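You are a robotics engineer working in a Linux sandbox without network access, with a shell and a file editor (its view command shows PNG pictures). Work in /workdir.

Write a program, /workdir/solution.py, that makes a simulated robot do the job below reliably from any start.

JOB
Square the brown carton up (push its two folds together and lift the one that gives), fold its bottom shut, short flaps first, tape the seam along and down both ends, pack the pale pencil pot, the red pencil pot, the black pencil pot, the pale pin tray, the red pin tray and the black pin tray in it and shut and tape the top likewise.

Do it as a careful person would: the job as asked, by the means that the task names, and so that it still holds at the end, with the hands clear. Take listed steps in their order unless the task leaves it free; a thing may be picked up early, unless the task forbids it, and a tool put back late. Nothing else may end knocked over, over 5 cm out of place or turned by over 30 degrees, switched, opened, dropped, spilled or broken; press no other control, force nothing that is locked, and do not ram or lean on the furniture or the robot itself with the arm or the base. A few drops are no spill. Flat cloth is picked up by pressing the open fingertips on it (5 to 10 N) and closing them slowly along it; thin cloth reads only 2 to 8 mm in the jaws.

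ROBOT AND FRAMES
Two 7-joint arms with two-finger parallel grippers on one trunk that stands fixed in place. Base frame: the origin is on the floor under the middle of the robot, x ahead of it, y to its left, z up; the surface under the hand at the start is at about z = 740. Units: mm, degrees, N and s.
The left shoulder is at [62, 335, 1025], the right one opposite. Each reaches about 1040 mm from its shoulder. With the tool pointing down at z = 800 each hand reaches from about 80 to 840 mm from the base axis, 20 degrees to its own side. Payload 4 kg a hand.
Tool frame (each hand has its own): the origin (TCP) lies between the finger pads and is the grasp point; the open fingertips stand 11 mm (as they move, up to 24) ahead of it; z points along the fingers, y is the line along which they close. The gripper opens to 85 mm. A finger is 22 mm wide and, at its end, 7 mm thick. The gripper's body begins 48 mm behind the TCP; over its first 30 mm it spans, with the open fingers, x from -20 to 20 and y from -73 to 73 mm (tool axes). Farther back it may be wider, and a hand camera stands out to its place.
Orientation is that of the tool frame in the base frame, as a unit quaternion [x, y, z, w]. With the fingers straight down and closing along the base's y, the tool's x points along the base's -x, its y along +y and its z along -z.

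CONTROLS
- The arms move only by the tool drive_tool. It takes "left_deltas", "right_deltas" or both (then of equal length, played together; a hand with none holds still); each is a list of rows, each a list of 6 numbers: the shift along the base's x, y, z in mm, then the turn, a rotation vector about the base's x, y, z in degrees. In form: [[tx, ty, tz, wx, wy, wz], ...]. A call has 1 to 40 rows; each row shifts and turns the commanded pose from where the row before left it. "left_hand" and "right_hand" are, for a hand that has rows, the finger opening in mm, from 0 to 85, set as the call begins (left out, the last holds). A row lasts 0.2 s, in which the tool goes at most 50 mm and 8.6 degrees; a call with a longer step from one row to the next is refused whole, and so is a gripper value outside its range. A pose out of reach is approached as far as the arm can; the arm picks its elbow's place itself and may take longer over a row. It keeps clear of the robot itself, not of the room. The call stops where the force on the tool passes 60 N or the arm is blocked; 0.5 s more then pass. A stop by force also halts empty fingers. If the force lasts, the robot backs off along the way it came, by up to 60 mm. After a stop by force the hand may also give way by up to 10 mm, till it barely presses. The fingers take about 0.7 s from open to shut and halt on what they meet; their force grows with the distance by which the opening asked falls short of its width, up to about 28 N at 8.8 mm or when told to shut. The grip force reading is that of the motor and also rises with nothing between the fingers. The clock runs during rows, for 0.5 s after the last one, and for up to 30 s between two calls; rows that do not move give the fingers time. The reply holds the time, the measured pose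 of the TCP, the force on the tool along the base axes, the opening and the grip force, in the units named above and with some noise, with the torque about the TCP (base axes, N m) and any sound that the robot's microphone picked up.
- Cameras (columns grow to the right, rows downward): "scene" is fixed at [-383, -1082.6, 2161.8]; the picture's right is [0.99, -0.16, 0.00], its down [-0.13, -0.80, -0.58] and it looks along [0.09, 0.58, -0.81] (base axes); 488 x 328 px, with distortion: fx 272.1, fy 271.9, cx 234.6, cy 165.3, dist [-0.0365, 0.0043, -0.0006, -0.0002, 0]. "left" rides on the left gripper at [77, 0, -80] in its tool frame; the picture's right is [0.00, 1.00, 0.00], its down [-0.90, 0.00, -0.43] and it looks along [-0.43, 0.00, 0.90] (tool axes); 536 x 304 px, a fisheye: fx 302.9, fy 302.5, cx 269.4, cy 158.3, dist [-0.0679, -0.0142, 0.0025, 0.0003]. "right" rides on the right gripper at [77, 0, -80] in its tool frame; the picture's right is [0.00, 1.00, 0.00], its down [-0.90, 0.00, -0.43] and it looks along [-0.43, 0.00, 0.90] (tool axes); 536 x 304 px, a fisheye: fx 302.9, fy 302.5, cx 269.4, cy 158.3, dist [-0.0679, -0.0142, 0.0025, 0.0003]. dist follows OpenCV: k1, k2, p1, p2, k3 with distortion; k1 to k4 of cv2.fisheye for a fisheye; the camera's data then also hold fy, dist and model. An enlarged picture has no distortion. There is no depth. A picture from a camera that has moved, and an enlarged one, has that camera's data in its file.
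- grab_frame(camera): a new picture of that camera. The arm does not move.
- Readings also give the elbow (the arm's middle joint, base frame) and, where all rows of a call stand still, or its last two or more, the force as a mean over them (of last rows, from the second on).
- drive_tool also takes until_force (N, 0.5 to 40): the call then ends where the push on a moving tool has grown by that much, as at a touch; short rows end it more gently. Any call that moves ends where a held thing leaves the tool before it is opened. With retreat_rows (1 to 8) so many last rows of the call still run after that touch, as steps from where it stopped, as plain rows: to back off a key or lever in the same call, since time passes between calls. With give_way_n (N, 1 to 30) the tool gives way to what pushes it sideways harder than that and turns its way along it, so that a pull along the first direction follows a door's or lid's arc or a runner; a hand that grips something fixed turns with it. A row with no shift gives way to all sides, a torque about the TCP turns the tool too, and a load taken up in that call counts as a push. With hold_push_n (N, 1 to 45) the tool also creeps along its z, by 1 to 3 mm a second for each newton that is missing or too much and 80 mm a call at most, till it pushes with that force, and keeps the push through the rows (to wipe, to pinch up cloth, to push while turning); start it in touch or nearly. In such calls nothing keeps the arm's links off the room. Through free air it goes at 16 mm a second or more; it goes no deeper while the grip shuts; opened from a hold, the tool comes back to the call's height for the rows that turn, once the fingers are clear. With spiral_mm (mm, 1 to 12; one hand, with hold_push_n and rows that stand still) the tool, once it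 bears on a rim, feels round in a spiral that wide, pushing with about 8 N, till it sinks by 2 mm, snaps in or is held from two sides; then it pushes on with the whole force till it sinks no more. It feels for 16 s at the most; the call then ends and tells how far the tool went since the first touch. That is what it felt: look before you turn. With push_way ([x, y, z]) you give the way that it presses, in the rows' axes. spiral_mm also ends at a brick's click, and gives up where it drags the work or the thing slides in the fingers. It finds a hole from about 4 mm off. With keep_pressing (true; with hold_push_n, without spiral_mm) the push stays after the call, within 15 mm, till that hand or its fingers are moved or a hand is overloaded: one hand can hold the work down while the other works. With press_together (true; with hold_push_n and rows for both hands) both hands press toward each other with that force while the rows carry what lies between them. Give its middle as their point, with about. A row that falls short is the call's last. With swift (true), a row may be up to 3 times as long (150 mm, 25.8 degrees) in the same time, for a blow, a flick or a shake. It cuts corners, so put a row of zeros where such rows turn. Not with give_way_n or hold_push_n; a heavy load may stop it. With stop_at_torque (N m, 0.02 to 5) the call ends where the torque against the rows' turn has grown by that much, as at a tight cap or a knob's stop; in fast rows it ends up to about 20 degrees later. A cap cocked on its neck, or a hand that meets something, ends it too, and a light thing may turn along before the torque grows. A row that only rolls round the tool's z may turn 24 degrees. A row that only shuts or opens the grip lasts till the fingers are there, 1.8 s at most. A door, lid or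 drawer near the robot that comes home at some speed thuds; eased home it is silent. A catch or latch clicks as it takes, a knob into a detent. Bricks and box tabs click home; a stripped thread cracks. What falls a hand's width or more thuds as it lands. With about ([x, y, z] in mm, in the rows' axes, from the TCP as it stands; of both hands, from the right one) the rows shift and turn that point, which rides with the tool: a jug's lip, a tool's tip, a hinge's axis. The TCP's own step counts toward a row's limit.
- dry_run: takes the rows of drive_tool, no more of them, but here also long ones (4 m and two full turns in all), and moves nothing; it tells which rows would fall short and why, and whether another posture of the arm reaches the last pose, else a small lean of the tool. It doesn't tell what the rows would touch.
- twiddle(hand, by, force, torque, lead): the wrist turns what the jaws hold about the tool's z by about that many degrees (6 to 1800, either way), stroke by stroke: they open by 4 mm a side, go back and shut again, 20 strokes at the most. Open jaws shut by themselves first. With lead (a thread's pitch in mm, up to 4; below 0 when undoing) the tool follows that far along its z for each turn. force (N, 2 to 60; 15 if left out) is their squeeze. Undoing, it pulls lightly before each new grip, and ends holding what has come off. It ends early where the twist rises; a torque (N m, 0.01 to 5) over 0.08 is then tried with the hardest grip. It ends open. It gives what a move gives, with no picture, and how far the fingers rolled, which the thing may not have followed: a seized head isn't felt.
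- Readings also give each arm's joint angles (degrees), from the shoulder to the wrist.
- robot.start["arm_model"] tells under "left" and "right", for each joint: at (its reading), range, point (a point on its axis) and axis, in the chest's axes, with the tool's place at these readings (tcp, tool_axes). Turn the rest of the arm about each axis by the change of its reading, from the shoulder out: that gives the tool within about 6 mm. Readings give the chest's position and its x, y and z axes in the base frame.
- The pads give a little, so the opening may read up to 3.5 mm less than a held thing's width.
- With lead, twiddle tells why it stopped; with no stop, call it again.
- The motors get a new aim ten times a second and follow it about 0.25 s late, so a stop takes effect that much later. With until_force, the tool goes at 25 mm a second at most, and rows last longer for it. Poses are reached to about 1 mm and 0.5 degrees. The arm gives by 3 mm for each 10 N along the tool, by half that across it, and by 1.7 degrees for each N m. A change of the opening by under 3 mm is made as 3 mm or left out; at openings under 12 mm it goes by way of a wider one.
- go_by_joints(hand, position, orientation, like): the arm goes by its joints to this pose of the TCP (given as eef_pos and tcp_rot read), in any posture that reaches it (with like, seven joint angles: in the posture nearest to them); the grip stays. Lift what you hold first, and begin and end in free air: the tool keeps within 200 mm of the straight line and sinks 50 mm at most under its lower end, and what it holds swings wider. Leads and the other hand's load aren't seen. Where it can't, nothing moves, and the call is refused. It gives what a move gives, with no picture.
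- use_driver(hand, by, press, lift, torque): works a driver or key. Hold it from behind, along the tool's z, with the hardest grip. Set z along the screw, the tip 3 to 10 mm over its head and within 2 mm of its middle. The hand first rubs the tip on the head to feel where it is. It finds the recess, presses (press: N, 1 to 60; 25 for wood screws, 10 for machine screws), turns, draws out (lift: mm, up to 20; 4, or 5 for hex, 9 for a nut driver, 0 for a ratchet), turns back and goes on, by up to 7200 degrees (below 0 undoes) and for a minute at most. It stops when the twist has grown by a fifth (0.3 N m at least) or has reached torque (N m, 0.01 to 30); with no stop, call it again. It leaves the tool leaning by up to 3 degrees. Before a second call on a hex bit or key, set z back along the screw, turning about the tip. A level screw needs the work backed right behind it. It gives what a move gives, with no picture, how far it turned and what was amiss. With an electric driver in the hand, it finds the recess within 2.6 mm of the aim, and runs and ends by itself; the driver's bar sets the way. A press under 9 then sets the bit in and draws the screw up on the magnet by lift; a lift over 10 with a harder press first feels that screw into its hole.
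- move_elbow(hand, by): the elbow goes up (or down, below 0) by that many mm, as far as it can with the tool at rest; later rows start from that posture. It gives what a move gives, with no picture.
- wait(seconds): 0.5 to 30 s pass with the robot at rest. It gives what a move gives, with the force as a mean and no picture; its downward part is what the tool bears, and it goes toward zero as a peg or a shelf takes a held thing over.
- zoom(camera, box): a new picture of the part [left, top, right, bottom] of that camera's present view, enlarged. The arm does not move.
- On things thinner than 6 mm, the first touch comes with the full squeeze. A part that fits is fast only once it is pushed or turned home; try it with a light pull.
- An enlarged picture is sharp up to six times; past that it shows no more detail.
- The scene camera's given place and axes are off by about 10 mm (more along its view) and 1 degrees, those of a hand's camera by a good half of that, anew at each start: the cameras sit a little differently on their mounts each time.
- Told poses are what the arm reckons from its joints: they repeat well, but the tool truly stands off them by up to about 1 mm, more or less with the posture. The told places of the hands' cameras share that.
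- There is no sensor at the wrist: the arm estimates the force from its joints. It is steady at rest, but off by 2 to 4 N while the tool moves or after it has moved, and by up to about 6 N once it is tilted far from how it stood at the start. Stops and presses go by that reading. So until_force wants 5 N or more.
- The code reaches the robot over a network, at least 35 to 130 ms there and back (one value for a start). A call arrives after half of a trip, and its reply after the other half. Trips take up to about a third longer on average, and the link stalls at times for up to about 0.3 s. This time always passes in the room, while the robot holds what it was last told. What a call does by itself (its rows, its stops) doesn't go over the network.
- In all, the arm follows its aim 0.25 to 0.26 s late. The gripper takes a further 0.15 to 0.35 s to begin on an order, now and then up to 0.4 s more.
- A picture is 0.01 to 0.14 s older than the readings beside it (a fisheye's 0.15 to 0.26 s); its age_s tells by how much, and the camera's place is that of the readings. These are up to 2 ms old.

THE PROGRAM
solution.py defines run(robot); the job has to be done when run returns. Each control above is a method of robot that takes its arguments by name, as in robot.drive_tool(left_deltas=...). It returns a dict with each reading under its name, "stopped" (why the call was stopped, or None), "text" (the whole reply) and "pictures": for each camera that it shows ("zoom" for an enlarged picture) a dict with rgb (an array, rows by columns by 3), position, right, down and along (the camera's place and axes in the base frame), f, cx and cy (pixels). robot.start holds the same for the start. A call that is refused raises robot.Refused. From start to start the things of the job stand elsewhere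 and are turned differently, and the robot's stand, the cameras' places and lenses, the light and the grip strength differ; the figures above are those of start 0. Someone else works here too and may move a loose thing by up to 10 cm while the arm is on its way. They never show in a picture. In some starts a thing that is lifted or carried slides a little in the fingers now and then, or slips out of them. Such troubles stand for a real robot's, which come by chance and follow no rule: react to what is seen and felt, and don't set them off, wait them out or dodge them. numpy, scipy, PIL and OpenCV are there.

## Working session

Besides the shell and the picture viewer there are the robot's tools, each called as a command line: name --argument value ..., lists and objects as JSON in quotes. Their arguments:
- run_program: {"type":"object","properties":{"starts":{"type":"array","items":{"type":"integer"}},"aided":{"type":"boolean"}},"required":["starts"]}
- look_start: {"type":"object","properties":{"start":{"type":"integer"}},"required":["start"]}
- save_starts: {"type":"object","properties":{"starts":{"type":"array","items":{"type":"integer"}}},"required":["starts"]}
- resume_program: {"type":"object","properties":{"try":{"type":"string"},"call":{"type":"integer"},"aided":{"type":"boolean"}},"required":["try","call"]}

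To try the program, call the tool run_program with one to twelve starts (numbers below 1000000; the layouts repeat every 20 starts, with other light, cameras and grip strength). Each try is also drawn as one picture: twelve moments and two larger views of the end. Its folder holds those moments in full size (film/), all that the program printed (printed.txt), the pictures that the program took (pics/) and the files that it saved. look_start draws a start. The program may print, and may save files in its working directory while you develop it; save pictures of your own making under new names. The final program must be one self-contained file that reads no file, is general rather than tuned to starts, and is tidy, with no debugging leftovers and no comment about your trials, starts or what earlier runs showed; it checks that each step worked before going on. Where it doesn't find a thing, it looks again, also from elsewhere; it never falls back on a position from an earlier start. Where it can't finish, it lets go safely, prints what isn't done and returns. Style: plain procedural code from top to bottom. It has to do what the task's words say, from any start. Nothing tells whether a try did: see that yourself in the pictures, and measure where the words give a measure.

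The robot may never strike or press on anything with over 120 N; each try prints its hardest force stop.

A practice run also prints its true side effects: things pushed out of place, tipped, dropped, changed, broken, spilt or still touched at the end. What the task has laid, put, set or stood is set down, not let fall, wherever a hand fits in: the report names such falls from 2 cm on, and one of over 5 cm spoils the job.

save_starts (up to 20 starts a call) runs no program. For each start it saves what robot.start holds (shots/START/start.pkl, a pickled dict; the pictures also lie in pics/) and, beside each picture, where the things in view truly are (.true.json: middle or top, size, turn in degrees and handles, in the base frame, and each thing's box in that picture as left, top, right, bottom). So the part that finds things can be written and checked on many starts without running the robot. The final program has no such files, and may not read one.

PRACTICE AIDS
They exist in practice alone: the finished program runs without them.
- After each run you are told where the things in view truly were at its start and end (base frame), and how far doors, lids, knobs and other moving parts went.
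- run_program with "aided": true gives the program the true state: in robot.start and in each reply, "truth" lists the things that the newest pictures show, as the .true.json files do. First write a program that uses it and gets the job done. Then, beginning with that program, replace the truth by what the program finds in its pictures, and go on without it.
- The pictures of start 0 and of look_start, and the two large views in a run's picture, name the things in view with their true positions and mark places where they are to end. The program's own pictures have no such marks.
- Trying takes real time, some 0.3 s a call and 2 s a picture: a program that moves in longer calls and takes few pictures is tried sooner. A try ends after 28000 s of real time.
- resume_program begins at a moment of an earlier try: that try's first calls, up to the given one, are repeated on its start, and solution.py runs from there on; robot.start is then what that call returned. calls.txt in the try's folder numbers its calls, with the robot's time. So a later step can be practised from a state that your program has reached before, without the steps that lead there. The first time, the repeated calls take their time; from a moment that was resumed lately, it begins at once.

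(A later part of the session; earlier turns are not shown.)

```bash
cd /workdir; ls; wc -l s/*; cat s/a_head.py s/b_move.py
```

```text
pics
runs
s
shots
solution.py
start0
w
  114 s/a_head.py
  161 s/b_move.py
  261 s/c_see.py
  285 s/d_plan.py
   46 s/dev.py
  377 s/e_job.py
 1244 total
"""Square a flat carton up, tape its bottom, pack six things in it and tape its top.

Units are mm, degrees and N in the robot's base frame. A pose is (position, rotation matrix).
The carton's own axes are u (along the seam, from its left end to its right end), v (across
the seam, away from the robot) and UP.
"""
from bisect import insort
from itertools import product
from types import SimpleNamespace

import cv2
import numpy as np
from scipy.optimize import least_squares
from scipy.spatial import ConvexHull
from scipy.spatial.transform import Rotation

HANDS = ('left', 'right')
SIDE = {'left': -1, 'right': 1}        # the end of the carton, along u, that each hand works at
UP = np.array([0.0, 0.0, 1.0])
TABLE = 740.0
MAST = np.array([-60.0, 0.0])          # the post that stands behind and between the arms

POT, TRAY = (52, 52, 70), (80, 52, 34)
ITEMS = {'pale pencil pot': POT, 'red pencil pot': POT, 'black pencil pot': POT,
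         'pale pin tray': TRAY, 'red pin tray': TRAY, 'black pin tray': TRAY}

# The carton's outer half sizes, and the length of its flaps.
HALF_LENGTH, HALF_WIDTH, HALF_HEIGHT, FLAP = 113.0, 83.0, 48.0, 82.0
SURE = 0.6                             # the share of an outline that pictures must bear out
SQUARED = ('lying carton', 'inverted carton', 'upright carton')

# The tape gun's own frame: x from the handle to the nose, z along the roll's axle.
GUN_HEIGHT = TABLE + 29
ROLLER = np.array([141.5, -50.5, 0.0])
HUB = np.array([37.5, 8.5, 25.0])

# A hand camera in its tool's frame: place, and axes right, down, along as columns.
CAMERA_AT = np.array([77.0, 0.0, -80.0])
CAMERA_AXES = np.array([[0, 1, 0], [-0.9027, 0, -0.4302], [-0.4302, 0, 0.9027]]).T

now = SimpleNamespace()                # the robot, its last readings and what is known of the scene


class Failed(Exception):
    """A step did not work and cannot be put right."""


# ---------------------------------------------------------------- geometry

def sin(degrees):
    return np.sin(np.radians(degrees))


def cos(degrees):
    return np.cos(np.radians(degrees))


def unit(vector):
    return np.asarray(vector, float) / np.linalg.norm(vector)


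def turn(axis, degrees):
    return Rotation.from_rotvec(unit(axis) * degrees, degrees=True).as_matrix()


def spin(rotation_vector):
    return Rotation.from_rotvec(rotation_vector, degrees=True).as_matrix()


def turn_between(first, second):
    return Rotation.from_matrix(second @ first.T).as_rotvec(degrees=True)


def heading(yaw):
    """The level axes u and v of a thing that is turned by yaw."""
    return np.array([cos(yaw), sin(yaw), 0.0]), np.array([-sin(yaw), cos(yaw), 0.0])


def tool_axes(fingers, camera_side):
    """The tool's rotation, from the way its fingers point and the side its camera is on."""
    z = unit(fingers)
    x = unit(camera_side - z * (camera_side @ z))
    return np.column_stack([x, np.cross(z, x), z])


def shifted(pose, shift):
    return pose[0] + shift, pose[1]


def block(x, y, z):
    return np.array(list(product(x, y, z)), float)


def drum(x, y, radius, z):
    angles = np.arange(0, 360, 15)
    return np.array([(x + radius * cos(a), y + radius * sin(a), h) for a in angles for h in z])


def tip_reach(gap):
    """How far the fingertips stand ahead of the TCP."""
    return np.interp(gap, [0, 40, 50, 70, 85], [24, 22.7, 22.3, 17, 11])


def hand_blocks(gap):
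    """The hand's bulk in the tool frame: fingers, body, camera and wrist."""
    tip, inner = tip_reach(gap), gap / 2
    blocks = []
    for s in (-1, 1):
        blocks += [block((-11, 11), (s * inner, s * (inner + 8)), (tip - 24, tip)),
                   block((-14, 14), (s * inner, s * (inner + 15)), (tip - 40, tip - 24)),
                   block((-20, 20), (s * inner, s * min(73, inner + 36)), (tip - 56, tip - 40)),
                   block((-20, 20), (0, s * min(73, inner + 62)), (-85, tip - 56))]
    return blocks + [block((-36, 36), (-36, 36), (-135, -75)), block((-56, 99), (-18, 18), (-124, -86)),
                     block((-40, 78), (-47, 47), (-160, -135)), block((-44, 44), (-44, 44), (-330, -160))]


# ---------------------------------------------------------------- the arms' kinematics

def read_arms(start):
    chest = np.array(start['chest position'])
    now.arm = {}
    for hand in HANDS:
        model = start['arm_model'][hand]
        axes = np.array([unit(axis) for axis in model['axis']])
        now.arm[hand] = SimpleNamespace(
            at=np.array(model['at']), range=np.array(model['range']), points=np.array(model['point']) + chest,
            axes=axes, cross=[np.cross(np.eye(3), axis) for axis in axes], tcp=np.array(model['tcp']) + chest,
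            tool=Rotation.from_matrix(np.array(model['tool_axes']).T).as_matrix())


def forward(hand, postures):
    """For each posture: the tool's position and rotation, and the joints' points and axes."""
    arm, points, axes = now.arm[hand], [], []
    sines, cosines = sin(postures - arm.at)[..., None, None], cos(postures - arm.at)[..., None, None]
    rotation, shift = np.tile(np.eye(3), (len(postures), 1, 1)), 0
    for i, cross in enumerate(arm.cross):
        points.append(rotation @ arm.points[i] + shift)
        axes.append(rotation @ arm.axes[i])
        rotation = rotation @ (np.eye(3) + sines[:, i] * cross + (1 - cosines[:, i]) * (cross @ cross))
        shift = points[i] - rotation @ arm.points[i]
    return rotation @ arm.tcp + shift, rotation @ arm.tool, np.stack(points, 1), np.stack(axes, 1)


def inverse(hand, postures, pose, rounds):
    """Bend each posture toward the pose. Returns them, how far each misses it, and the elbows."""
    for _ in range(rounds):
        position, rotation, points, axes = forward(hand, postures)
        error = np.hstack([pose[0] - position,
                           300 * Rotation.from_matrix(pose[1] @ rotation.transpose(0, 2, 1)).as_rotvec()])
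        miss = np.linalg.norm(error, axis=1)
        if miss.max() < 0.5:
            break
        levers = np.concatenate([np.cross(axes, position[:, None] - points), 300 * axes], axis=2)
        error *= np.minimum(1, 120 / (miss + 1e-9))[:, None]
        step = levers @ np.linalg.solve(levers.transpose(0, 2, 1) @ levers + 100 * np.eye(6), error[..., None])
        postures = postures + np.degrees(step[..., 0])
    return postures, miss, points[:, 3]


def in_steps(path, step, swing):
    poses = path[:1]
    for position, rotation in path[1:]:
        start, rotation_vector = poses[-1], turn_between(poses[-1][1], rotation)
        count = int(max(np.linalg.norm(position - start[0]) / step, np.linalg.norm(rotation_vector) / swing)) + 1
        poses += [(start[0] + (position - start[0]) * k / count, spin(rotation_vector * k / count) @ start[1])
                  for k in range(1, count + 1)]
    return poses


def strain(hand, postures, path):
    """How awkward the path is at its worst, from each posture: joint limits, reach, a low elbow."""
    worst, limits = 0, now.arm[hand].range
    for pose in in_steps(path, 70, 18):
        postures, miss, elbow = inverse(hand, postures, pose, 5)
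        room = np.minimum(postures - limits[:, 0], limits[:, 1] - postures)
        cost = (np.maximum(0, 22 - room) ** 2).sum(1) / 50 + np.minimum(miss, 100) * (miss > 1)
        cost += (np.maximum(0, 1150 - elbow[:, 2]) / 50) ** 2 + (1450 - elbow[:, 2]) / 300
        cost += (postures[:, 2] / 120) ** 2 + (np.maximum(0, 200 + SIDE[hand] * elbow[:, 1]) / 90) ** 2
        cost += (np.maximum(0, 220 - np.linalg.norm(elbow[:, :2] - MAST, axis=1)) / 25) ** 2
        worst = np.maximum(worst, cost)
    return worst


def best_posture(hand, path):
    """The joint angles to begin the path with, and their strain."""
    bearing = SIDE[hand] * np.degrees(np.arctan2(path[0][0][1] + SIDE[hand] * 330, path[0][0][0] - 60))
    seeds = np.array([[bearing + 0.8 * swivel, 30, swivel, 90, twist, 70, 0]
                      for swivel in range(-90, 91, 20) for twist in (0, 90, -90)], float)
    postures, miss, _ = inverse(hand, seeds, path[0], 35)
    postures = np.vstack([postures[miss < 1], postures[miss < 1] * [1, 1, 1, 1, 1, -1, 1] + [0, 0, 0, 0, 180, 0, 180]])
    postures = (postures + 180) % 360 - 180
    limits = now.arm[hand].range
    postures = postures[((postures > limits[:, 0]) & (postures < limits[:, 1])).all(1)]
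    if not len(postures):
        return None, 200
    costs = strain(hand, postures, path)
    return postures[costs.argmin()], costs.min()


# ---------------------------------------------------------------- moving

def command(control, **arguments):
    now.last = getattr(now.robot, control)(**arguments)
    return now.last['stopped']


def pose_of(hand):
    return np.array(now.last[hand + '_eef_pos'], float), Rotation.from_quat(now.last[hand + '_tcp_rot']).as_matrix()


def gap_of(hand):
    return now.last[hand + '_finger_gap']


def force_on(hand):
    return np.array(now.last[hand + '_force'], float)


def rows_to(ways, step, swing):
    """Rows that take the hands through their waypoints together, and the waypoint of each row."""
    rows, legs, at = {hand: [] for hand in ways}, [], dict(now.aim)
    for leg, poses in enumerate(zip(*ways.values())):
        deltas = [np.r_[pose[0] - at[hand][0], turn_between(at[hand][1], pose[1])] for hand, pose in zip(ways, poses)]
        count = int(max(max(np.linalg.norm(d[:3]) / step, np.linalg.norm(d[3:]) / swing) for d in deltas)) + 1
        for hand, delta in zip(ways, deltas):
            rows[hand] += [(delta / count).tolist()] * count
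        legs += [leg] * count
        at = dict(zip(ways, poses))
    return rows, legs


def move(ways, gaps={}, step=45, swing=8, rest=0, give=6):
    """Drive the hands through their waypoints. They must end within give mm of the last."""
    rows, legs = rows_to(ways, step, swing)
    for first in range(0, len(legs) + rest, 40):
        began = now.last['time']
        stopped = command('drive_tool', **{hand + '_hand': gap for hand, gap in gaps.items()},
                          **{hand + '_deltas': (rows[hand] + [[0] * 6] * rest)[first:first + 40] for hand in ways})
        now.heard += now.last['text']
        if stopped:
            now.aim.update({hand: pose_of(hand) for hand in ways})
            if 'left the tool' not in stopped or now.held:
                raise Failed(stopped)
            leg = legs[min(first + max(0, int((now.last['time'] - began - 1) / 0.2)), len(legs) - 1)]
            return move({hand: way[leg:] for hand, way in ways.items()}, gaps, step, swing, rest, give)
    now.aim.update({hand: way[-1] for hand, way in ways.items()})
    for hand, way in ways.items():
        position, rotation = pose_of(hand)
        if np.linalg.norm(position - way[-1][0]) > give or np.linalg.norm(turn_between(rotation, way[-1][1])) > give / 2:
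            now.aim[hand] = position, rotation
            raise Failed(f'the {hand} hand did not get where it should')


def set_fingers(hand, gap):
    move({hand: [now.aim[hand]]}, {hand: gap}, rest=6, give=20)


def raised(pose, height):
    return shifted(pose, UP * max(0, height - pose[0][2]))


def travel(paths, gaps={}, height=1090):
    """Take the hands over everything to the start of their paths, in postures that suit the rest."""
    move({hand: [raised(now.aim[hand], height)] for hand in paths})
    for hand, path in paths.items():
        path = [raised(path[0], height)] + path
        posture, cost = best_posture(hand, path)
        direct = strain(hand, np.array([now.last[hand + '_joint angles']]), [now.aim[hand]] + path)[0]
        if posture is not None and direct > cost + 2:
            command('go_by_joints', hand=hand, position=path[0][0].tolist(), like=posture.tolist(),
                    orientation=Rotation.from_matrix(path[0][1]).as_quat().tolist())
            now.aim[hand] = pose_of(hand)
            if now.last['stopped']:
                raise Failed(now.last['stopped'])
    move({hand: [raised(path[0], height), path[0]] for hand, path in paths.items()}, gaps, rest=1)
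```

```bash
cd /workdir; cat s/c_see.py
```

```text
# ---------------------------------------------------------------- shapes of the things
# A shape is a list of convex solids, each given by its corner points. A thing's place is
# x, y and yaw; for the squared carton its skew and the angles of its eight flaps follow.

def carton_frame(name, place):
    """The squared carton's middle and its axes: u, across the seam, and along the tube."""
    u, v = heading(place[2])
    if name == 'lying carton':
        return np.array([*place[:2], TABLE + 3 + 80 * cos(place[3])]), np.column_stack([u, UP, -v])
    height = HALF_HEIGHT + (FLAP - 1 if name == 'inverted carton' else 2)
    return np.array([*place[:2], TABLE + height]), np.column_stack([u, v, UP])


def carton_shape(name, place):
    middle, axes = carton_frame(name, place)
    u, across, tube = axes.T
    across, end = across * cos(place[3]) + u * sin(place[3]), u * cos(place[3]) - across * sin(place[3])
    solids = [middle + block((-HALF_LENGTH, HALF_LENGTH), (-HALF_WIDTH, HALF_WIDTH),
                             (-HALF_HEIGHT, HALF_HEIGHT)) @ np.array([u, across, tube])]
    walls = [(s * HALF_LENGTH * u, s * end, 77 * across, -4) for s in (-1, 1)]
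    walls += [(s * HALF_WIDTH * across, s * axes[:, 1], 108 * u, 0) for s in (-1, 1)]
    for angle, (way, (wall, out, half, drop)) in zip(place[4:], product((tube, -tube), walls)):
        flap = FLAP * (way * cos(angle) - out * sin(angle))
        solids.append(middle + wall + way * (HALF_HEIGHT + drop)
                      + block((-1, 1), (0, 1), (-3, 0)) @ np.array([half, flap, out * cos(angle) + way * sin(angle)]))
    return solids


def shape(name, place):
    if name in ITEMS:
        length, width, height = ITEMS[name]
        solids = [block((-length / 2, length / 2), (-width / 2, width / 2), (0, height))]
    elif name == 'flat carton':
        solids = [block((-190, 190), (-46, 46), (0, 9)), block((-187, 187), (-129, 129), (0, 9))]
    elif name == 'tape gun':
        solids = [drum(*HUB[:2], 54, (5, 53)), block((-153, -23), (-28, -6), (15, 43)),
                  drum(*ROLLER[:2], 12, (4, 54))]
    elif name == 'leaflet':
        solids = [np.vstack([block((-210, 210), (-97, 97), (0,)), block((-210, 210), (0,), (265,))])]
    else:
        return carton_shape(name, place)
    return [solid @ turn(UP, place[2]).T + [*place[:2], TABLE] for solid in solids]


# ---------------------------------------------------------------- pictures

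def ramp(value, low, high):
    return np.clip((value - low) / (high - low), 0, 1)


def read_picture(hand, picture, hands):
    """A picture with its colours taken relative to the table's, and the hands masked out."""
    rgb = picture['rgb'].astype(np.float32) + 2
    red, green, blue = rgb.transpose(2, 0, 1)
    table = (green > 1.2 * red) & (blue > 1.08 * red) & (green > 40)
    if table.mean() > 0.1 or hand not in now.table_colour:
        now.table_colour[hand] = np.median(rgb[table], axis=0)
    rgb /= now.table_colour[hand]
    red, green, blue = cv2.GaussianBlur(rgb, (0, 0), 0.6).transpose(2, 0, 1)
    shot = SimpleNamespace(hand=hand, picture=picture, rgb=rgb, warm=np.log(2 * red / (green + blue)),
                           yellow=np.log(green / blue), light=np.log((red + green + blue) / 3))
    hidden = np.zeros(rgb.shape[:2], np.uint8)
    eye, axes = camera(shot)
    for (position, rotation), gap in hands:
        for solid in hand_blocks(gap):
            corners = solid @ rotation.T + position
            ahead = (corners - eye) @ axes[:, 2] > 15
            if ahead.sum() >= 4:
                cv2.fillConvexPoly(hidden, cv2.convexHull(project(shot, corners[ahead]).astype(np.int32)), 1)
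    shot.clear = 1 - cv2.dilate(hidden, np.ones((15, 15))).astype(np.float32)
    return shot


def camera(shot, mount=None):
    """The camera's place and axes, put right by the error of its mount."""
    mount = now.mount[shot.hand] if mount is None else mount
    axes = np.column_stack([shot.picture[k] for k in ('right', 'down', 'along')])
    return shot.picture['position'] + axes @ mount[:3], axes @ spin(mount[3:])


def project(shot, points, mount=None):
    eye, axes = camera(shot, mount)
    lens, local = shot.picture, (points - eye) @ axes
    radius = np.hypot(local[..., 0], local[..., 1]) + 1e-9
    angle = np.minimum(np.arctan2(radius, local[..., 2]), 1.4)
    bent = angle * np.polyval([*lens['dist'][::-1], 1], angle ** 2)
    return local[..., :2] * (bent / radius)[..., None] * [lens['f'], lens['fy']] + [lens['cx'], lens['cy']]


def sample(image, pixels):
    return cv2.remap(np.asarray(image, np.float32), pixels.astype(np.float32), None, cv2.INTER_LINEAR)


def colour_of(name, shot):
    """How much each pixel looks like the thing, from 0 to 1."""
    warm, light = shot.warm, shot.light
    if name == 'table':
        return ramp(warm, 0.32, 0.2) * ramp(shot.yellow, -0.2, -0.12)
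    if name == 'leaflet':
        return ramp(warm, 0.22, 0.3) * ramp(warm, 0.55, 0.45) * ramp(light, 0.1, 0.35)
    if name == 'tape gun':
        return ramp(warm, 0.85, 1.0)
    if 'carton' in name:
        return ramp(warm, 0.5, 0.62) * ramp(warm, 1.15, 0.95)
    if 'red' in name:
        return ramp(warm, 0.85, 1.1) * ramp(shot.yellow, 0.65, 0.5)
    if 'pale' in name:
        return ramp(warm, 0.35, 0.48) * ramp(warm, 0.8, 0.68) * ramp(light, 0.05, 0.4)
    return ramp(warm, 0.28, 0.42) * ramp(warm, 1.0, 0.8) * ramp(light, -0.1, -0.4)


# ---------------------------------------------------------------- finding things

def level_map(shots, name, height, middle, span, cell):
    """A level cut through the scene: the colour's mean and its greatest value over the shots."""
    steps = np.arange(-span, span + cell / 2, cell)
    grid = np.stack(np.broadcast_arrays(middle[0] + steps[None], middle[1] + steps[:, None], height), -1)
    pixels = [project(shot, grid) for shot in shots]
    seen = np.array([sample(shot.clear, p) for shot, p in zip(shots, pixels)])
    values = seen * [sample(colour_of(name, shot), p) for shot, p in zip(shots, pixels)]
    return values.sum(0) / np.maximum(seen.sum(0), 1), values.max(0), grid


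def search(name, shots, guess, span, swing):
    """Rough places of a thing, best first: its colour along its rim, with the table round it."""
    cell, rim = (2.5, 3) if name in ITEMS else (4, 3)
    solids = shape(name, np.r_[0, 0, 0, guess[3:]])
    solids = solids[:1] if name in SQUARED else solids
    height = TABLE if name == 'leaflet' else np.mean([solid[:, 2].max() for solid in solids])
    radius = int(np.linalg.norm(np.vstack(solids)[:, :2], axis=1).max() / cell) + 7
    colour, _, grid = level_map(shots, name, height, guess, span + radius * cell, cell)
    _, table, _ = level_map(shots, 'table', height, guess, span + radius * cell, cell)
    found = []
    for yaw in guess[2] + np.arange(-swing, swing + 1, 10 if name in ITEMS else 3):
        mask = np.zeros((2 * radius + 1,) * 2, np.uint8)
        for solid in solids:
            corners = (solid @ turn(UP, yaw).T)[:, :2] / cell + radius
            cv2.fillConvexPoly(mask, cv2.convexHull(np.round(corners * 16).astype(np.int32)), 1, shift=4)
        inner = mask - cv2.erode(mask, None, iterations=rim)
        outer = cv2.dilate(mask, None, iterations=4) - cv2.dilate(mask, None, iterations=1)
        inside, outside = [cv2.matchTemplate(image.astype(np.float32), (band / band.sum()).astype(np.float32),
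                                             cv2.TM_CCORR) for image, band in ((colour, inner), (table, outer))]
        score = inside * (0.2 + outside)
        row, column = np.unravel_index(score.argmax(), score.shape)
        found.append((score.max(), np.r_[grid[row + radius, column + radius, :2], yaw, guess[3:]]))
    found.sort(key=lambda entry: -entry[0])
    places = []
    for score, place in found:
        if score >= 0.65 * found[0][0] and all(np.abs(place - other).max() > 20 for other in places):
            places.append(place)
    return places[:3]


def outline(solids, shot):
    """Points on the silhouette, as weights of the solids' corners, and its outward normals."""
    corners = np.vstack(solids)
    eye, axes = camera(shot)
    ahead = unit(corners.mean(0) - eye)
    local = (corners - eye) @ tool_axes(ahead, axes[:, 0])
    flat = local[:, :2] / np.maximum(local[:, 2:], 20) * shot.picture['f']
    starts = np.cumsum([0] + [len(solid) for solid in solids])
    rings = [a + cv2.convexHull(flat[a:b].astype(np.float32), returnPoints=False)[:, 0]
             for a, b in zip(starts, starts[1:])]
    first, second = np.concatenate(rings), np.concatenate([np.roll(ring, -1) for ring in rings])
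    counts = np.maximum(1, np.linalg.norm(flat[second] - flat[first], axis=1) / 5).astype(int)
    share = np.concatenate([(np.arange(n) + 0.5) / n for n in counts])[:, None]
    first, second = np.repeat(first, counts), np.repeat(second, counts)
    weights = np.eye(len(corners))[first] * (1 - share) + np.eye(len(corners))[second] * share
    along = flat[second] - flat[first]
    beyond = weights @ flat + 2 * along[:, ::-1] * [1, -1] / (np.linalg.norm(along, axis=1)[:, None] + 1e-9)
    free = np.ones(len(weights), bool)
    for ring in rings:
        edges, offsets = flat[np.roll(ring, -1)] - flat[ring], beyond[:, None] - flat[ring]
        free &= (edges[:, 0] * offsets[..., 1] - edges[:, 1] * offsets[..., 0] < 0).any(1)
    points = weights[free] @ corners
    along = project(shot, points + 0.01 * (corners[second] - corners[first])[free]) - project(shot, points)
    return weights[free], along[:, ::-1] * [1, -1] / (np.linalg.norm(along, axis=1)[:, None] + 1e-9)


def find_edges(shot, inside, pixels, normals, reach):
    """Where, along each normal, the thing gives way to its background (nan: nowhere near)."""
    steps = np.arange(-reach - 3, reach + 3.1, 0.5)
    lines = pixels[:, None] + steps[:, None] * normals[:, None]
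    thing, clear = sample(inside, lines) > 0, sample(shot.clear, lines) > 0.99
    crossing = thing[:, 2:-7] & thing[:, 4:-5] & ~thing[:, 5:-4] & ~thing[:, 9:] & clear[:, :-9] & clear[:, 9:]
    rough = steps[4:-5][np.where(crossing, np.abs(steps[4:-5]), np.inf).argmin(1)] + 0.25
    rgb = sample(shot.rgb, lines)
    change = np.gradient(rgb.mean(2), axis=1) ** 2 + 4 * np.gradient(rgb[..., 0] - rgb[..., 1:].mean(2), axis=1) ** 2
    weight = change ** 1.5 * (np.abs(steps - rough[:, None]) < 2.6) + 1e-12
    middle = len(steps) // 2
    telling = clear[:, middle] & (crossing.any(1) | ~thing[:, middle - 5])
    return np.where(crossing.any(1), weight @ steps / weight.sum(1), np.nan), telling


def fit(model, guess, spread, shots, reaches=(10, 6, 3), inside=lambda shot: shot.warm - 0.28, mounts=None):
    """Fit a model's silhouette to the shots. Returns its values and how well the shots bear it out."""
    values = np.array(guess, float)
    for reach in reaches:
        matches, near, told, drawn = [], 0, 0, 0
        solids = model(values)
        for shot in shots:
            weights, normals = outline(solids, shot)
            pixels = project(shot, weights @ np.vstack(solids))
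            offsets, telling = find_edges(shot, inside(shot), pixels, normals, reach)
            good = np.isfinite(offsets)
            matches.append((shot, weights[good], normals[good], (pixels + offsets[:, None] * normals)[good]))
            near += (np.abs(offsets[good]) < 1.5).sum()
            told += telling.sum()
            drawn += (sample(shot.clear, pixels[None]) > 0.99).sum()

        def misses(trial):
            corners = np.vstack(model(trial))
            errors = np.concatenate([((project(shot, w @ corners, mounts and trial[mounts[shot.hand]]) - edge)
                                      * n).sum(1) for shot, w, n, edge in matches])
            soft = reach / 4
            return np.r_[np.sign(errors) * soft * np.sqrt(np.log1p((errors / soft) ** 2)) / 2, (trial - guess) / spread]

        values = least_squares(misses, values, x_scale=spread, diff_step=None, max_nfev=8).x
        for hand, columns in (mounts or {}).items():
            now.mount[hand] = values[columns]
    return values, near / max(told, 0.3 * drawn, 40)


def spread_of(name):
    """How far a thing's place may be from where it is expected."""
    return np.array([20.0, 20, 15] + ([8] + [15] * 4 + [3] * 4) * (name in SQUARED))


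def locate(name, shots, guess, span=130, swing=45, trusted=True):
    """A thing's place from the shots, and how sure that is: first where it was, then round about."""
    def refine(place):
        return fit(lambda p: shape(name, p), place, spread_of(name), shots, (12, 8, 4, 3))
    results = [refine(guess)] if trusted else []
    if not results or results[0][1] < 0.75:
        results += [refine(place) for place in search(name, shots, np.array(guess, float), span, swing)]
    return max(results, key=lambda result: result[1])


def calibrate(shots):
    """Fit the things and both cameras' mounts together, so that all the shots agree."""
    names = [name for name in now.places if name != 'leaflet']
    mounts = {hand: 3 * len(names) + 6 * i + np.arange(6) for i, hand in enumerate(HANDS)}

    def scene(values):
        return [solid for i, name in enumerate(names) for solid in shape(name, values[3 * i:3 * i + 3])]
    guess = np.r_[np.concatenate([now.places[name] for name in names]), now.mount['left'], now.mount['right']]
    spread = np.r_[np.tile([20, 20, 15], len(names)), np.tile([6, 6, 12, 1, 1, 1], 2)]
    values, agreement = fit(scene, guess, spread, shots, (12, 8, 5, 3), mounts=mounts)
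    now.places.update({name: values[3 * i:3 * i + 3] for i, name in enumerate(names)})
    return agreement


def table_edges(shots):
    """The lines that bound the table's top."""
    _, seen, grid = level_map(shots, 'table', TABLE, (550, -200), 800, 8)
    _, patches, sizes, _ = cv2.connectedComponentsWithStats(
        cv2.morphologyEx((seen > 0.7).astype(np.uint8), cv2.MORPH_OPEN, np.ones((3, 3))))
    areas = sizes[1:, cv2.CC_STAT_AREA]
    return ConvexHull(grid[np.isin(patches, 1 + np.flatnonzero(areas > 0.15 * areas.max()))][:, :2]).equations
```

```bash
cd /workdir; cat s/d_plan.py; cat s/dev.py; cat w/mk.py
```

```text
# ---------------------------------------------------------------- poses of the hands at their work

def holding_at(point, rotation, offset):
    """The pose that has the tool-frame offset at the point."""
    return point - rotation @ np.array(offset, float), rotation


def touching(point, normal, rotation, gap=0, finger=0):
    """The pose with the fingertips (or finger -1 or 1 alone) against a surface."""
    slope = np.abs(normal @ rotation)
    stand_off = 11 * slope[0] + (3.5 if finger else gap / 2 + 7) * slope[1]
    return holding_at(point + normal * stand_off, rotation, (0, finger * (gap / 2 + 3.5), tip_reach(gap)))


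def view_pose(eye, target, picture_down):
    along = unit(np.subtract(target, eye))
    down = unit(picture_down - along * (picture_down @ along))
    return holding_at(np.array(eye, float), np.column_stack([np.cross(down, along), down, along]) @ CAMERA_AXES.T, CAMERA_AT)


def squaring_pose(hand, place, angle, apart=0):
    """Fingertips at a fold of the flat carton, its walls opened by angle; past square, it tips up."""
    u = heading(place[2])[0]
    foot = np.array([*place[:2], TABLE]) + u * np.interp(angle, [10, 70], [30, 110])
    squeeze, tipped = np.interp(angle, [2, 10, 25, 60], [10, 8, 3, 1]) - apart, max(0, angle - 82) * 47 / 53
    wall = angle - tipped
    if hand == 'left':
        lean, overlap = np.interp(angle, [15, 80, 100], [6, 15, 28]), 0
        point = foot - u * (220 * cos(tipped) - squeeze + 3 * sin(wall)) + UP * (2.5 + 220 * sin(tipped))
    else:
        lean, overlap = np.interp(angle, [30, 80, 135], [10, -15, 0]), np.interp(angle, [25, 60], [0, 3])
        point = foot + u * (160 * cos(wall) - squeeze + 3 * sin(wall)) + UP * (3.1 + 160 * sin(wall))
    out = SIDE[hand] * u
    return holding_at(point, tool_axes(-UP * cos(lean) - out * sin(lean), out), (-11, 0, tip_reach(50) - overlap))


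def carrying_path(hand, name, place, goal_name, goal, style):
    """A hand's path as it presses on an end wall and takes the carton to goal: sliding it if it
    is to stand as it does, else lifting it and rolling it a quarter turn away from the robot."""
    lean, roll = style
    start, end = carton_frame(name, place)[0], carton_frame(goal_name, goal)[0]
    u, v = heading(place[2])
    lying = name == 'lying carton'
    skewed = turn(v if lying else -UP, place[3])
    out, back = SIDE[hand] * skewed @ u, skewed @ (UP * cos(roll) - v * sin(roll))
    rotation = tool_axes(-out * sin(lean) - back * cos(lean), back)
    spot = SIDE[hand] * 110 * u + skewed @ (25 * UP - 8 * v if lying else 8 * UP - 25 * v * (name != goal_name))

    def pose(share, height, stand_off):
        rolled = turn(UP, share * (goal[2] - place[2])) @ turn(u, -90 * share * (name != goal_name))
        middle = np.r_[(start + share * (end - start))[:2], height]
        return holding_at(middle + rolled @ (spot + out * stand_off), rolled @ rotation, (11, 0, tip_reach(50)))
    height, landing = (end[2], end[2]) if name == goal_name else (TABLE + 235, end[2] + 15)
    return ([pose(0, start[2], 28), pose(0, start[2], -4)] + [pose(s, height, -4) for s in np.linspace(0, 1, 7)]
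            + [pose(1, landing, -4), pose(1, end[2], -4), pose(1, end[2], 28)])


def top_of(name):
    """The middle of the standing carton's top, at the height of the long flaps' hinges, and u and v."""
    middle, axes = carton_frame(name, now.places[name])
    return middle + HALF_HEIGHT * UP, axes[:, 0], axes[:, 1]


def flap_face(top, out, short, angle, reach):
    """A point of an upper flap, reach from its hinge and folded in by angle, and its outer normal."""
    hinge = top + (112 * out - 4 * UP if short else 82 * out)
    return hinge + reach * (UP * cos(angle) - out * sin(angle)), out * cos(angle) + UP * sin(angle)


def gun_grip(slant):
    """The hand's pose on the handle in the gun's frame, slanted back from the roll's axle."""
    return np.array([-50.0, -17, 2]), tool_axes([sin(slant), 0, -cos(slant)], np.array([1.0, 0, 0]))


def on_lying_gun(place, grip):
    rotation = turn(UP, place[2])
    return np.array([*place[:2], GUN_HEIGHT]) + rotation @ grip[0], rotation @ grip[1]


def on_taping_gun(roller, u, pitch, grip):
    """The hand's pose with the gun's roller at that point and its handle pitched up from -u."""
    nose, back = u * cos(pitch) - UP * sin(pitch), u * sin(pitch) + UP * cos(pitch)
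    rotation = np.column_stack([nose, back, np.cross(nose, back)])
    return roller + rotation @ (grip[0] - ROLLER), rotation @ grip[1]


def rolling_pose(point, normal, u, pitch, grip, force=8):
    """The hand's pose that presses the roller on the point; the longer the lever, the more the grip gives."""
    lever = np.linalg.norm(np.cross(on_taping_gun(0, u, pitch, grip)[0], normal))
    return on_taping_gun(point + normal * (12 - force * (0.35 + (lever / 145) ** 2)), u, pitch, grip)


def item_grip(name):
    """The hand's pose astride a wall of a pot or tray, in a frame under the thing's middle that is turned
    like the carton it will stand in, and that frame's place in the carton."""
    column = list(ITEMS).index(name) % 3
    row, toward_middle = (44, -6) if ITEMS[name] is POT else (-31, 12)
    position = np.array([(23, 23, -23)[column], toward_middle, ITEMS[name][2] - 20 + tip_reach(0)])
    floor = (8, 4, 8)[column]
    return (position, tool_axes(-UP, np.array([0, toward_middle, 0]))), np.array([(-64, -4, 64)[column], row, floor])


def packing_path(name, place, quarter):
    """From above a pot or tray, gripped by one of its walls, to its place in the carton."""
    grip, slot = item_grip(name)
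    carton = now.places['upright carton']
    at_table, in_carton = turn(UP, place[2] + 90 * quarter), turn(UP, carton[2])
    pick = np.array([*place[:2], TABLE]) + at_table @ grip[0], at_table @ grip[1]
    put = np.array([*carton[:2], TABLE]) + in_carton @ (slot + grip[0]), in_carton @ grip[1]
    lift = (2 * HALF_HEIGHT + FLAP + 25) * UP
    clear_of_leaflet = shifted(pick, lift - [max(0, pick[0][0] - put[0][0] - 60), 0, 0])
    return [shifted(pick, 100 * UP), pick, shifted(pick, lift), clear_of_leaflet, shifted(put, lift), put]


# ---------------------------------------------------------------- choosing places and grips

def skin(solids):
    """Points spread over the solids' surfaces."""
    points = []
    for solid in solids:
        if len(solid) == 8:
            edges = solid[[4, 2, 1]] - solid[0]
            grid = block(*[np.linspace(0, 1, min(9, int(np.linalg.norm(edge) / 22) + 2)) for edge in edges])
            solid = solid[0] + grid[(grid % 1 == 0).any(1)] @ edges
        points.append(solid)
    return np.vstack(points)


def hand_skin(poses, gap):
    points = skin(hand_blocks(gap))
    return np.vstack([points @ rotation.T + position for position, rotation in poses])


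def obstacles(places):
    """The bounding planes of each solid of these things."""
    return [np.unique(ConvexHull(solid).equations.round(3), axis=0)
            for name, place in places.items() for solid in shape(name, place)]


def others(*names):
    return {name: place for name, place in now.places.items() if name not in names}


def clearance(points, planes):
    return min((points @ plane[:, :3].T + plane[:, 3]).max(1).min() for plane in planes)


def crowding(points, planes, room):
    """A cost that is 0 with room to spare and 16 at a touch."""
    return (4 * max(0, 1 - clearance(points, planes) / room)) ** 2


def overhang(points):
    """How far the points reach past the table's edge."""
    return (points[:, :2] @ now.table_edges[:, :2].T + now.table_edges[:, 2]).max()


def cheapest(options, preference, *costs):
    """The option with the least sum of its preference and costs, and that sum. Cheap costs come first."""
    queue = sorted((preference(option), 0, i) for i, option in enumerate(options))
    while queue[0][1] < len(costs):
        total, counted, i = queue.pop(0)
        insort(queue, (total + costs[counted](options[i]), counted + 1, i))
    return options[queue[0][2]], queue[0][0]


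def between(first, second, count=5):
    return np.linspace(first, second, count)


def parking_place():
    """Where the gun is easy to take up and out of the carton's way, as near its own place as may be."""
    gun, carton = now.places['tape gun'], now.places['flat carton']
    planes = obstacles(others('tape gun'))
    at_fold = hand_skin([squaring_pose('right', carton, 2, 45)], 50)
    start_room = min(15, clearance(skin(shape('tape gun', gun)), planes))

    def in_the_way(place):
        body = skin(shape('tape gun', place))
        return ((max(0, body[:, 1].max() + 480) / 25) ** 2 + (max(0, overhang(body) + 15) / 4) ** 2
                + crowding(at_fold, obstacles({'tape gun': place}), 10) + crowding(body, planes, 25))

    def sliding(place):
        room = clearance(skin([s for p in between(gun, place) for s in shape('tape gun', p)]), planes)
        return max(0, start_room - 2 - room) ** 2

    def taking(place):
        pose = on_lying_gun(place, gun_grip(50))
        return best_posture('right', [shifted(pose, 320 * UP), pose])[1] / 2
    options = [gun + shift for shift in product(range(-40, 161, 40), range(0, -201, -40), range(0, 46, 15))]
    return cheapest(options, lambda p: (p != gun).any() * (1.5 + np.linalg.norm((p - gun) / [150, 150, 60])),
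                    in_the_way, sliding, taking)[0]


def squaring_place():
    """The nearest place for the flat carton where the fingers get at both folds."""
    carton, planes = now.places['flat carton'], obstacles(others('flat carton'))
    start_room = min(10, clearance(skin(shape('flat carton', carton)), planes))

    def paths(place):
        return {hand: [squaring_pose(hand, place, 2, 16)] + [squaring_pose(hand, place, a) for a in (40, 82, 135)]
                for hand in HANDS}

    def sliding(place):
        room = clearance(skin([s for p in between(carton, place) for s in shape('flat carton', p)]), planes)
        return max(0, start_room - 2 - room) ** 2 + (max(0, overhang(skin(shape('flat carton', place))) - 25) / 5) ** 2
    options = [carton + shift for shift in product(range(-60, 61, 15), range(-90, 91, 15), (-10, 0, 10))]
    return cheapest(options, lambda p: (p != carton).any() * (2 + np.linalg.norm((p - carton) / [40, 40, 10])),
                    lambda p: crowding(hand_skin(sum(paths(p).values(), []), 50), planes, 6), sliding,
                    lambda p: sum(best_posture(hand, path)[1] for hand, path in paths(p).items()) / 4)[0]


def carrying_style(hand, name, place, goal_name, goal, planes):
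    """How the hand best leans and rolls to take the carton to goal, and the cost of that."""
    def path(style):
        return carrying_path(hand, name, place, goal_name, goal, style)
    return cheapest(list(product((58, 48), (20, 35, 50, 65, 80))), lambda style: (58 - style[0]) / 10,
                    lambda style: crowding(hand_skin(path(style)[:2] + path(style)[-2:], 50), planes, 12),
                    lambda style: best_posture(hand, path(style)[1::3] + path(style)[-1:])[1] / 2)


def carton_at(x, y, yaw, upper=(0, 0, 0, 0), lower=(0, 0, 0, 0)):
    return np.array([x, y, yaw, 0, *upper, *lower], float)


def resting_place(goal):
    """Where the carton lies on its side on its way to standing upright at goal."""
    return carton_at(*goal[:2] + 35 * heading(goal[2])[1][:2], goal[2], lower=goal[8:])


def taping_reach(place):
    """The cost of taping there: at the left end the right wrist lies far across, near the mast and the left arm."""
    u, v = heading(place[2])
    wrist = place[:2] - (460 * u + 190 * v)[:2]
    return ((max(0, 110 - wrist[0]) / 25) ** 2 + (max(0, wrist[1] - 80) / 45) ** 2
            + ((place[0] - 450) / 110) ** 2 + ((place[1] + 300) / 150) ** 2 + ((place[2] + 73) / 20) ** 2)


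def packing_reach(place):
    """The cost of packing there: one arm or the other has to reach both a thing and the carton from above."""
    def stretch(hand, point):
        return (max(0, np.linalg.norm(point[:2] - [60, -330 * SIDE[hand]]) - 610) / 15) ** 2
    ends = {hand: place[:2] - SIDE[hand] * 45 * heading(place[2])[0][:2] for hand in HANDS}
    return taping_reach(place) / 10 + max(min(stretch(hand, now.places[name]) + stretch(hand, ends[hand]) for hand in HANDS)
                                          for name in ITEMS if name in now.places)


def work_place(name, goal_name, reach):
    """Where to stand the carton: free all round, within reach, and where the hands can take it."""
    place, things = now.places[name], others(name)
    planes, leaflet = obstacles(things), obstacles({'leaflet': things['leaflet']})
    gun_home = obstacles({'tape gun': now.gun_home})
    gun_hand = hand_skin([on_lying_gun(now.gun_home, gun_grip(0))], 45)
    by_way_of_side = (name, goal_name) == ('inverted carton', 'upright carton')

    def footing(goal):
        body = skin(shape(goal_name, goal))
        above = skin([block((-190, 190), (-170, 170), (75, 200))]) @ turn(UP, goal[2]).T + carton_frame(goal_name, goal)[0]
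        cost = reach(goal) + crowding(body, planes, 50 if by_way_of_side else 25) + crowding(above, leaflet, 15)
        if by_way_of_side:
            cost += crowding(skin(shape('lying carton', resting_place(goal))), planes, 15)
        if name == goal_name:
            cost += crowding(body, gun_home, 10) + crowding(gun_hand, obstacles({goal_name: goal}), 8)
        return cost + max(0, overhang(body) + 20) ** 2

    def carrying(goal):
        stops = [(name, place)] + [('lying carton', resting_place(goal))] * by_way_of_side + [(goal_name, goal)]
        return sum(carrying_style(hand, *first, *second, planes)[1]
                   for first, second in zip(stops, stops[1:]) for hand in HANDS) / 2
    lower = (90 if goal_name == 'upright carton' else 0,) * 4
    options = [carton_at(*p, lower=lower) for p in product(range(340, 601, 20), range(-420, -59, 20), (-90, -80, -70, -60))]
    options = sorted(sorted(options, key=reach)[:600], key=footing)
    return cheapest([goal for yaw in (-90, -80, -70, -60) for goal in [o for o in options if o[2] == yaw][:3]],
                    footing, carrying)[0]


def packing_choice(name):
    """The hand, and the wall to grip, that do best for a pot or tray."""
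    place, planes = now.places[name], obstacles(others(name))
    options = list(product(HANDS, range(4) if ITEMS[name] is POT else (1, 3)))
    return cheapest(options, lambda option: 0,
                    lambda option: crowding(hand_skin(packing_path(name, place, option[1])[:3], 24), planes, 8),
                    lambda option: best_posture(option[0], packing_path(name, place, option[1]))[1])[0]


import pickle, base64, traceback, time as _time, zlib
np.set_printoptions(precision=1, suppress=True, linewidth=200)
def truths():
    return {t['name'].replace('brown carton ', '').replace('brown carton', 'carton'): t for t in getattr(now, 'truth', [])}
def report(name, place, sure, shots, solids=None):
    T = truths(); s = ''
    if name in ITEMS or name == 'tape gun':
        t = T.get('red tape gun' if name == 'tape gun' else name)
        if t: per = 90 if 'pot' in name else 360 if 'gun' in name else 180; s = 'err %s' % np.r_[place[:2] - t['centre'][:2], (place[2] - t['yaw'] + per / 2) % per - per / 2]
    elif name in SQUARED:
        ws = [np.array(T[w]['centre']) for w in ('left wall', 'right wall') if w in T]
        if len(ws) == 2: s = 'err %s' % (carton_frame(name, place)[0] - (ws[0] + ws[1]) / 2)
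        s += ' ' + ' '.join(f"{n.replace(' flap','').replace('bottom','B').replace('top','T').replace(' wall','W').replace(' ','')[0]}{n.split()[1][0]}={v['now']:.0f}" for n, v in sorted(T.items(), key=lambda e: e[0].split()[1:2]) if 'now' in v and n not in ('back wall', 'right wall'))
    elif name == 'grip' and 'red tape gun' in T:
        t = T['red tape gun']; p, R = pose_of('right'); g = now.grip[0] + place[:3], spin(place[3:]) @ now.grip[1]; Rg = R @ g[1].T; pg = p - Rg @ g[0]
        s = 'true centre %s handle %s' % (Rg.T @ (t['centre'] - pg), Rg.T @ (t['handles'][0] - pg) - [-93.4, -17, 0])
    elif place is None: s = 'F %s %s' % (force_on('left'), force_on('right'))
    print('  %.0f %s %s %.2f %s' % (now.last['time'], name, '' if place is None else place.round().astype(int) if len(place) > 6 else place, sure, s))
    if shots:
        now.count += 1; ims = []
        for shot in shots:
            im = np.ascontiguousarray(shot.picture['rgb'][:, :, ::-1]); so = solids or shape(name, place)
            w, n = outline(so, shot)
            for q in project(shot, w @ np.vstack(so)): cv2.circle(im, tuple(q.round().astype(int).tolist()), 0, (0, 255, 255), -1)
            ims.append(im)
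        cv2.imwrite('v%03d_%s.png' % (now.count, name.replace(' ', '_')), np.hstack(ims))
        pickle.dump((name, place, [(s.hand, s.picture, s.hands) for s in shots], now.mount, now.table_colour, now.truth), open('v%03d.pkl' % now.count, 'wb'))
def shoot(hand):
    r = now.robot.grab_frame(camera=hand)
    if now.truth_time != now.last['time']: now.truth, now.truth_time = [], now.last['time']
    now.truth = now.truth + r.get('truth', [])
    hands = [(pose_of(h), gap_of(h)) for h in HANDS]
    shot = read_picture(hand, r['pictures'][hand], hands); shot.hands = hands
    return shot
KEEP = ('mount', 'table_colour', 'places', 'table_edges', 'gun_home', 'held', 'grip')
def run(robot):
    begin(robot); now.count = 0; now.truth = []; now.truth_time = -1
    if STATE: now.__dict__.update(pickle.loads(zlib.decompress(base64.b64decode(STATE))))
    for i, (what, step) in list(enumerate(STEPS))[FIRST:LAST]:
        t0 = _time.process_time(); print(i, what, 't', now.last['time'])
        try: step()
        except Exception:
            print(''.join(traceback.format_exc().splitlines(True)[-9:])); print(now.last['text'][:900]); return
        open('state%02d.txt' % (i + 1), 'w').write('%s\n%s' % (now.last['time'], base64.b64encode(zlib.compress(pickle.dumps({k: getattr(now, k) for k in KEEP if hasattr(now, k)}))).decode()))
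import sys,glob,re
# mk.py LAST            : from the start up to step LAST
# mk.py LAST RUN FIRST  : resume from the state that RUN saved before step FIRST
src=''.join(open(f'/workdir/s/{f}.py').read() for f in ('a_head','b_move','c_see','d_plan','e_job','dev'))
last=int(sys.argv[1]); state='';first=0
if len(sys.argv)>2:
    d=glob.glob(f'/workdir/runs/{sys.argv[2]}*')[0]; first=int(sys.argv[3]); t,state=open(f'{d}/state{first:02d}.txt').read().split('\n')
    print(d,'time',t); L=open(d+'/calls.txt').read().splitlines()
    print('\n'.join(l[:110] for l in L if re.search(r'\b%s\b'%re.escape(t),l[:40])))
open('/workdir/solution.py','w').write(src+f'\nSTATE={state!r}\nFIRST={first}\nLAST={last}\n')
compile(open('/workdir/solution.py').read(),'s','exec')
```

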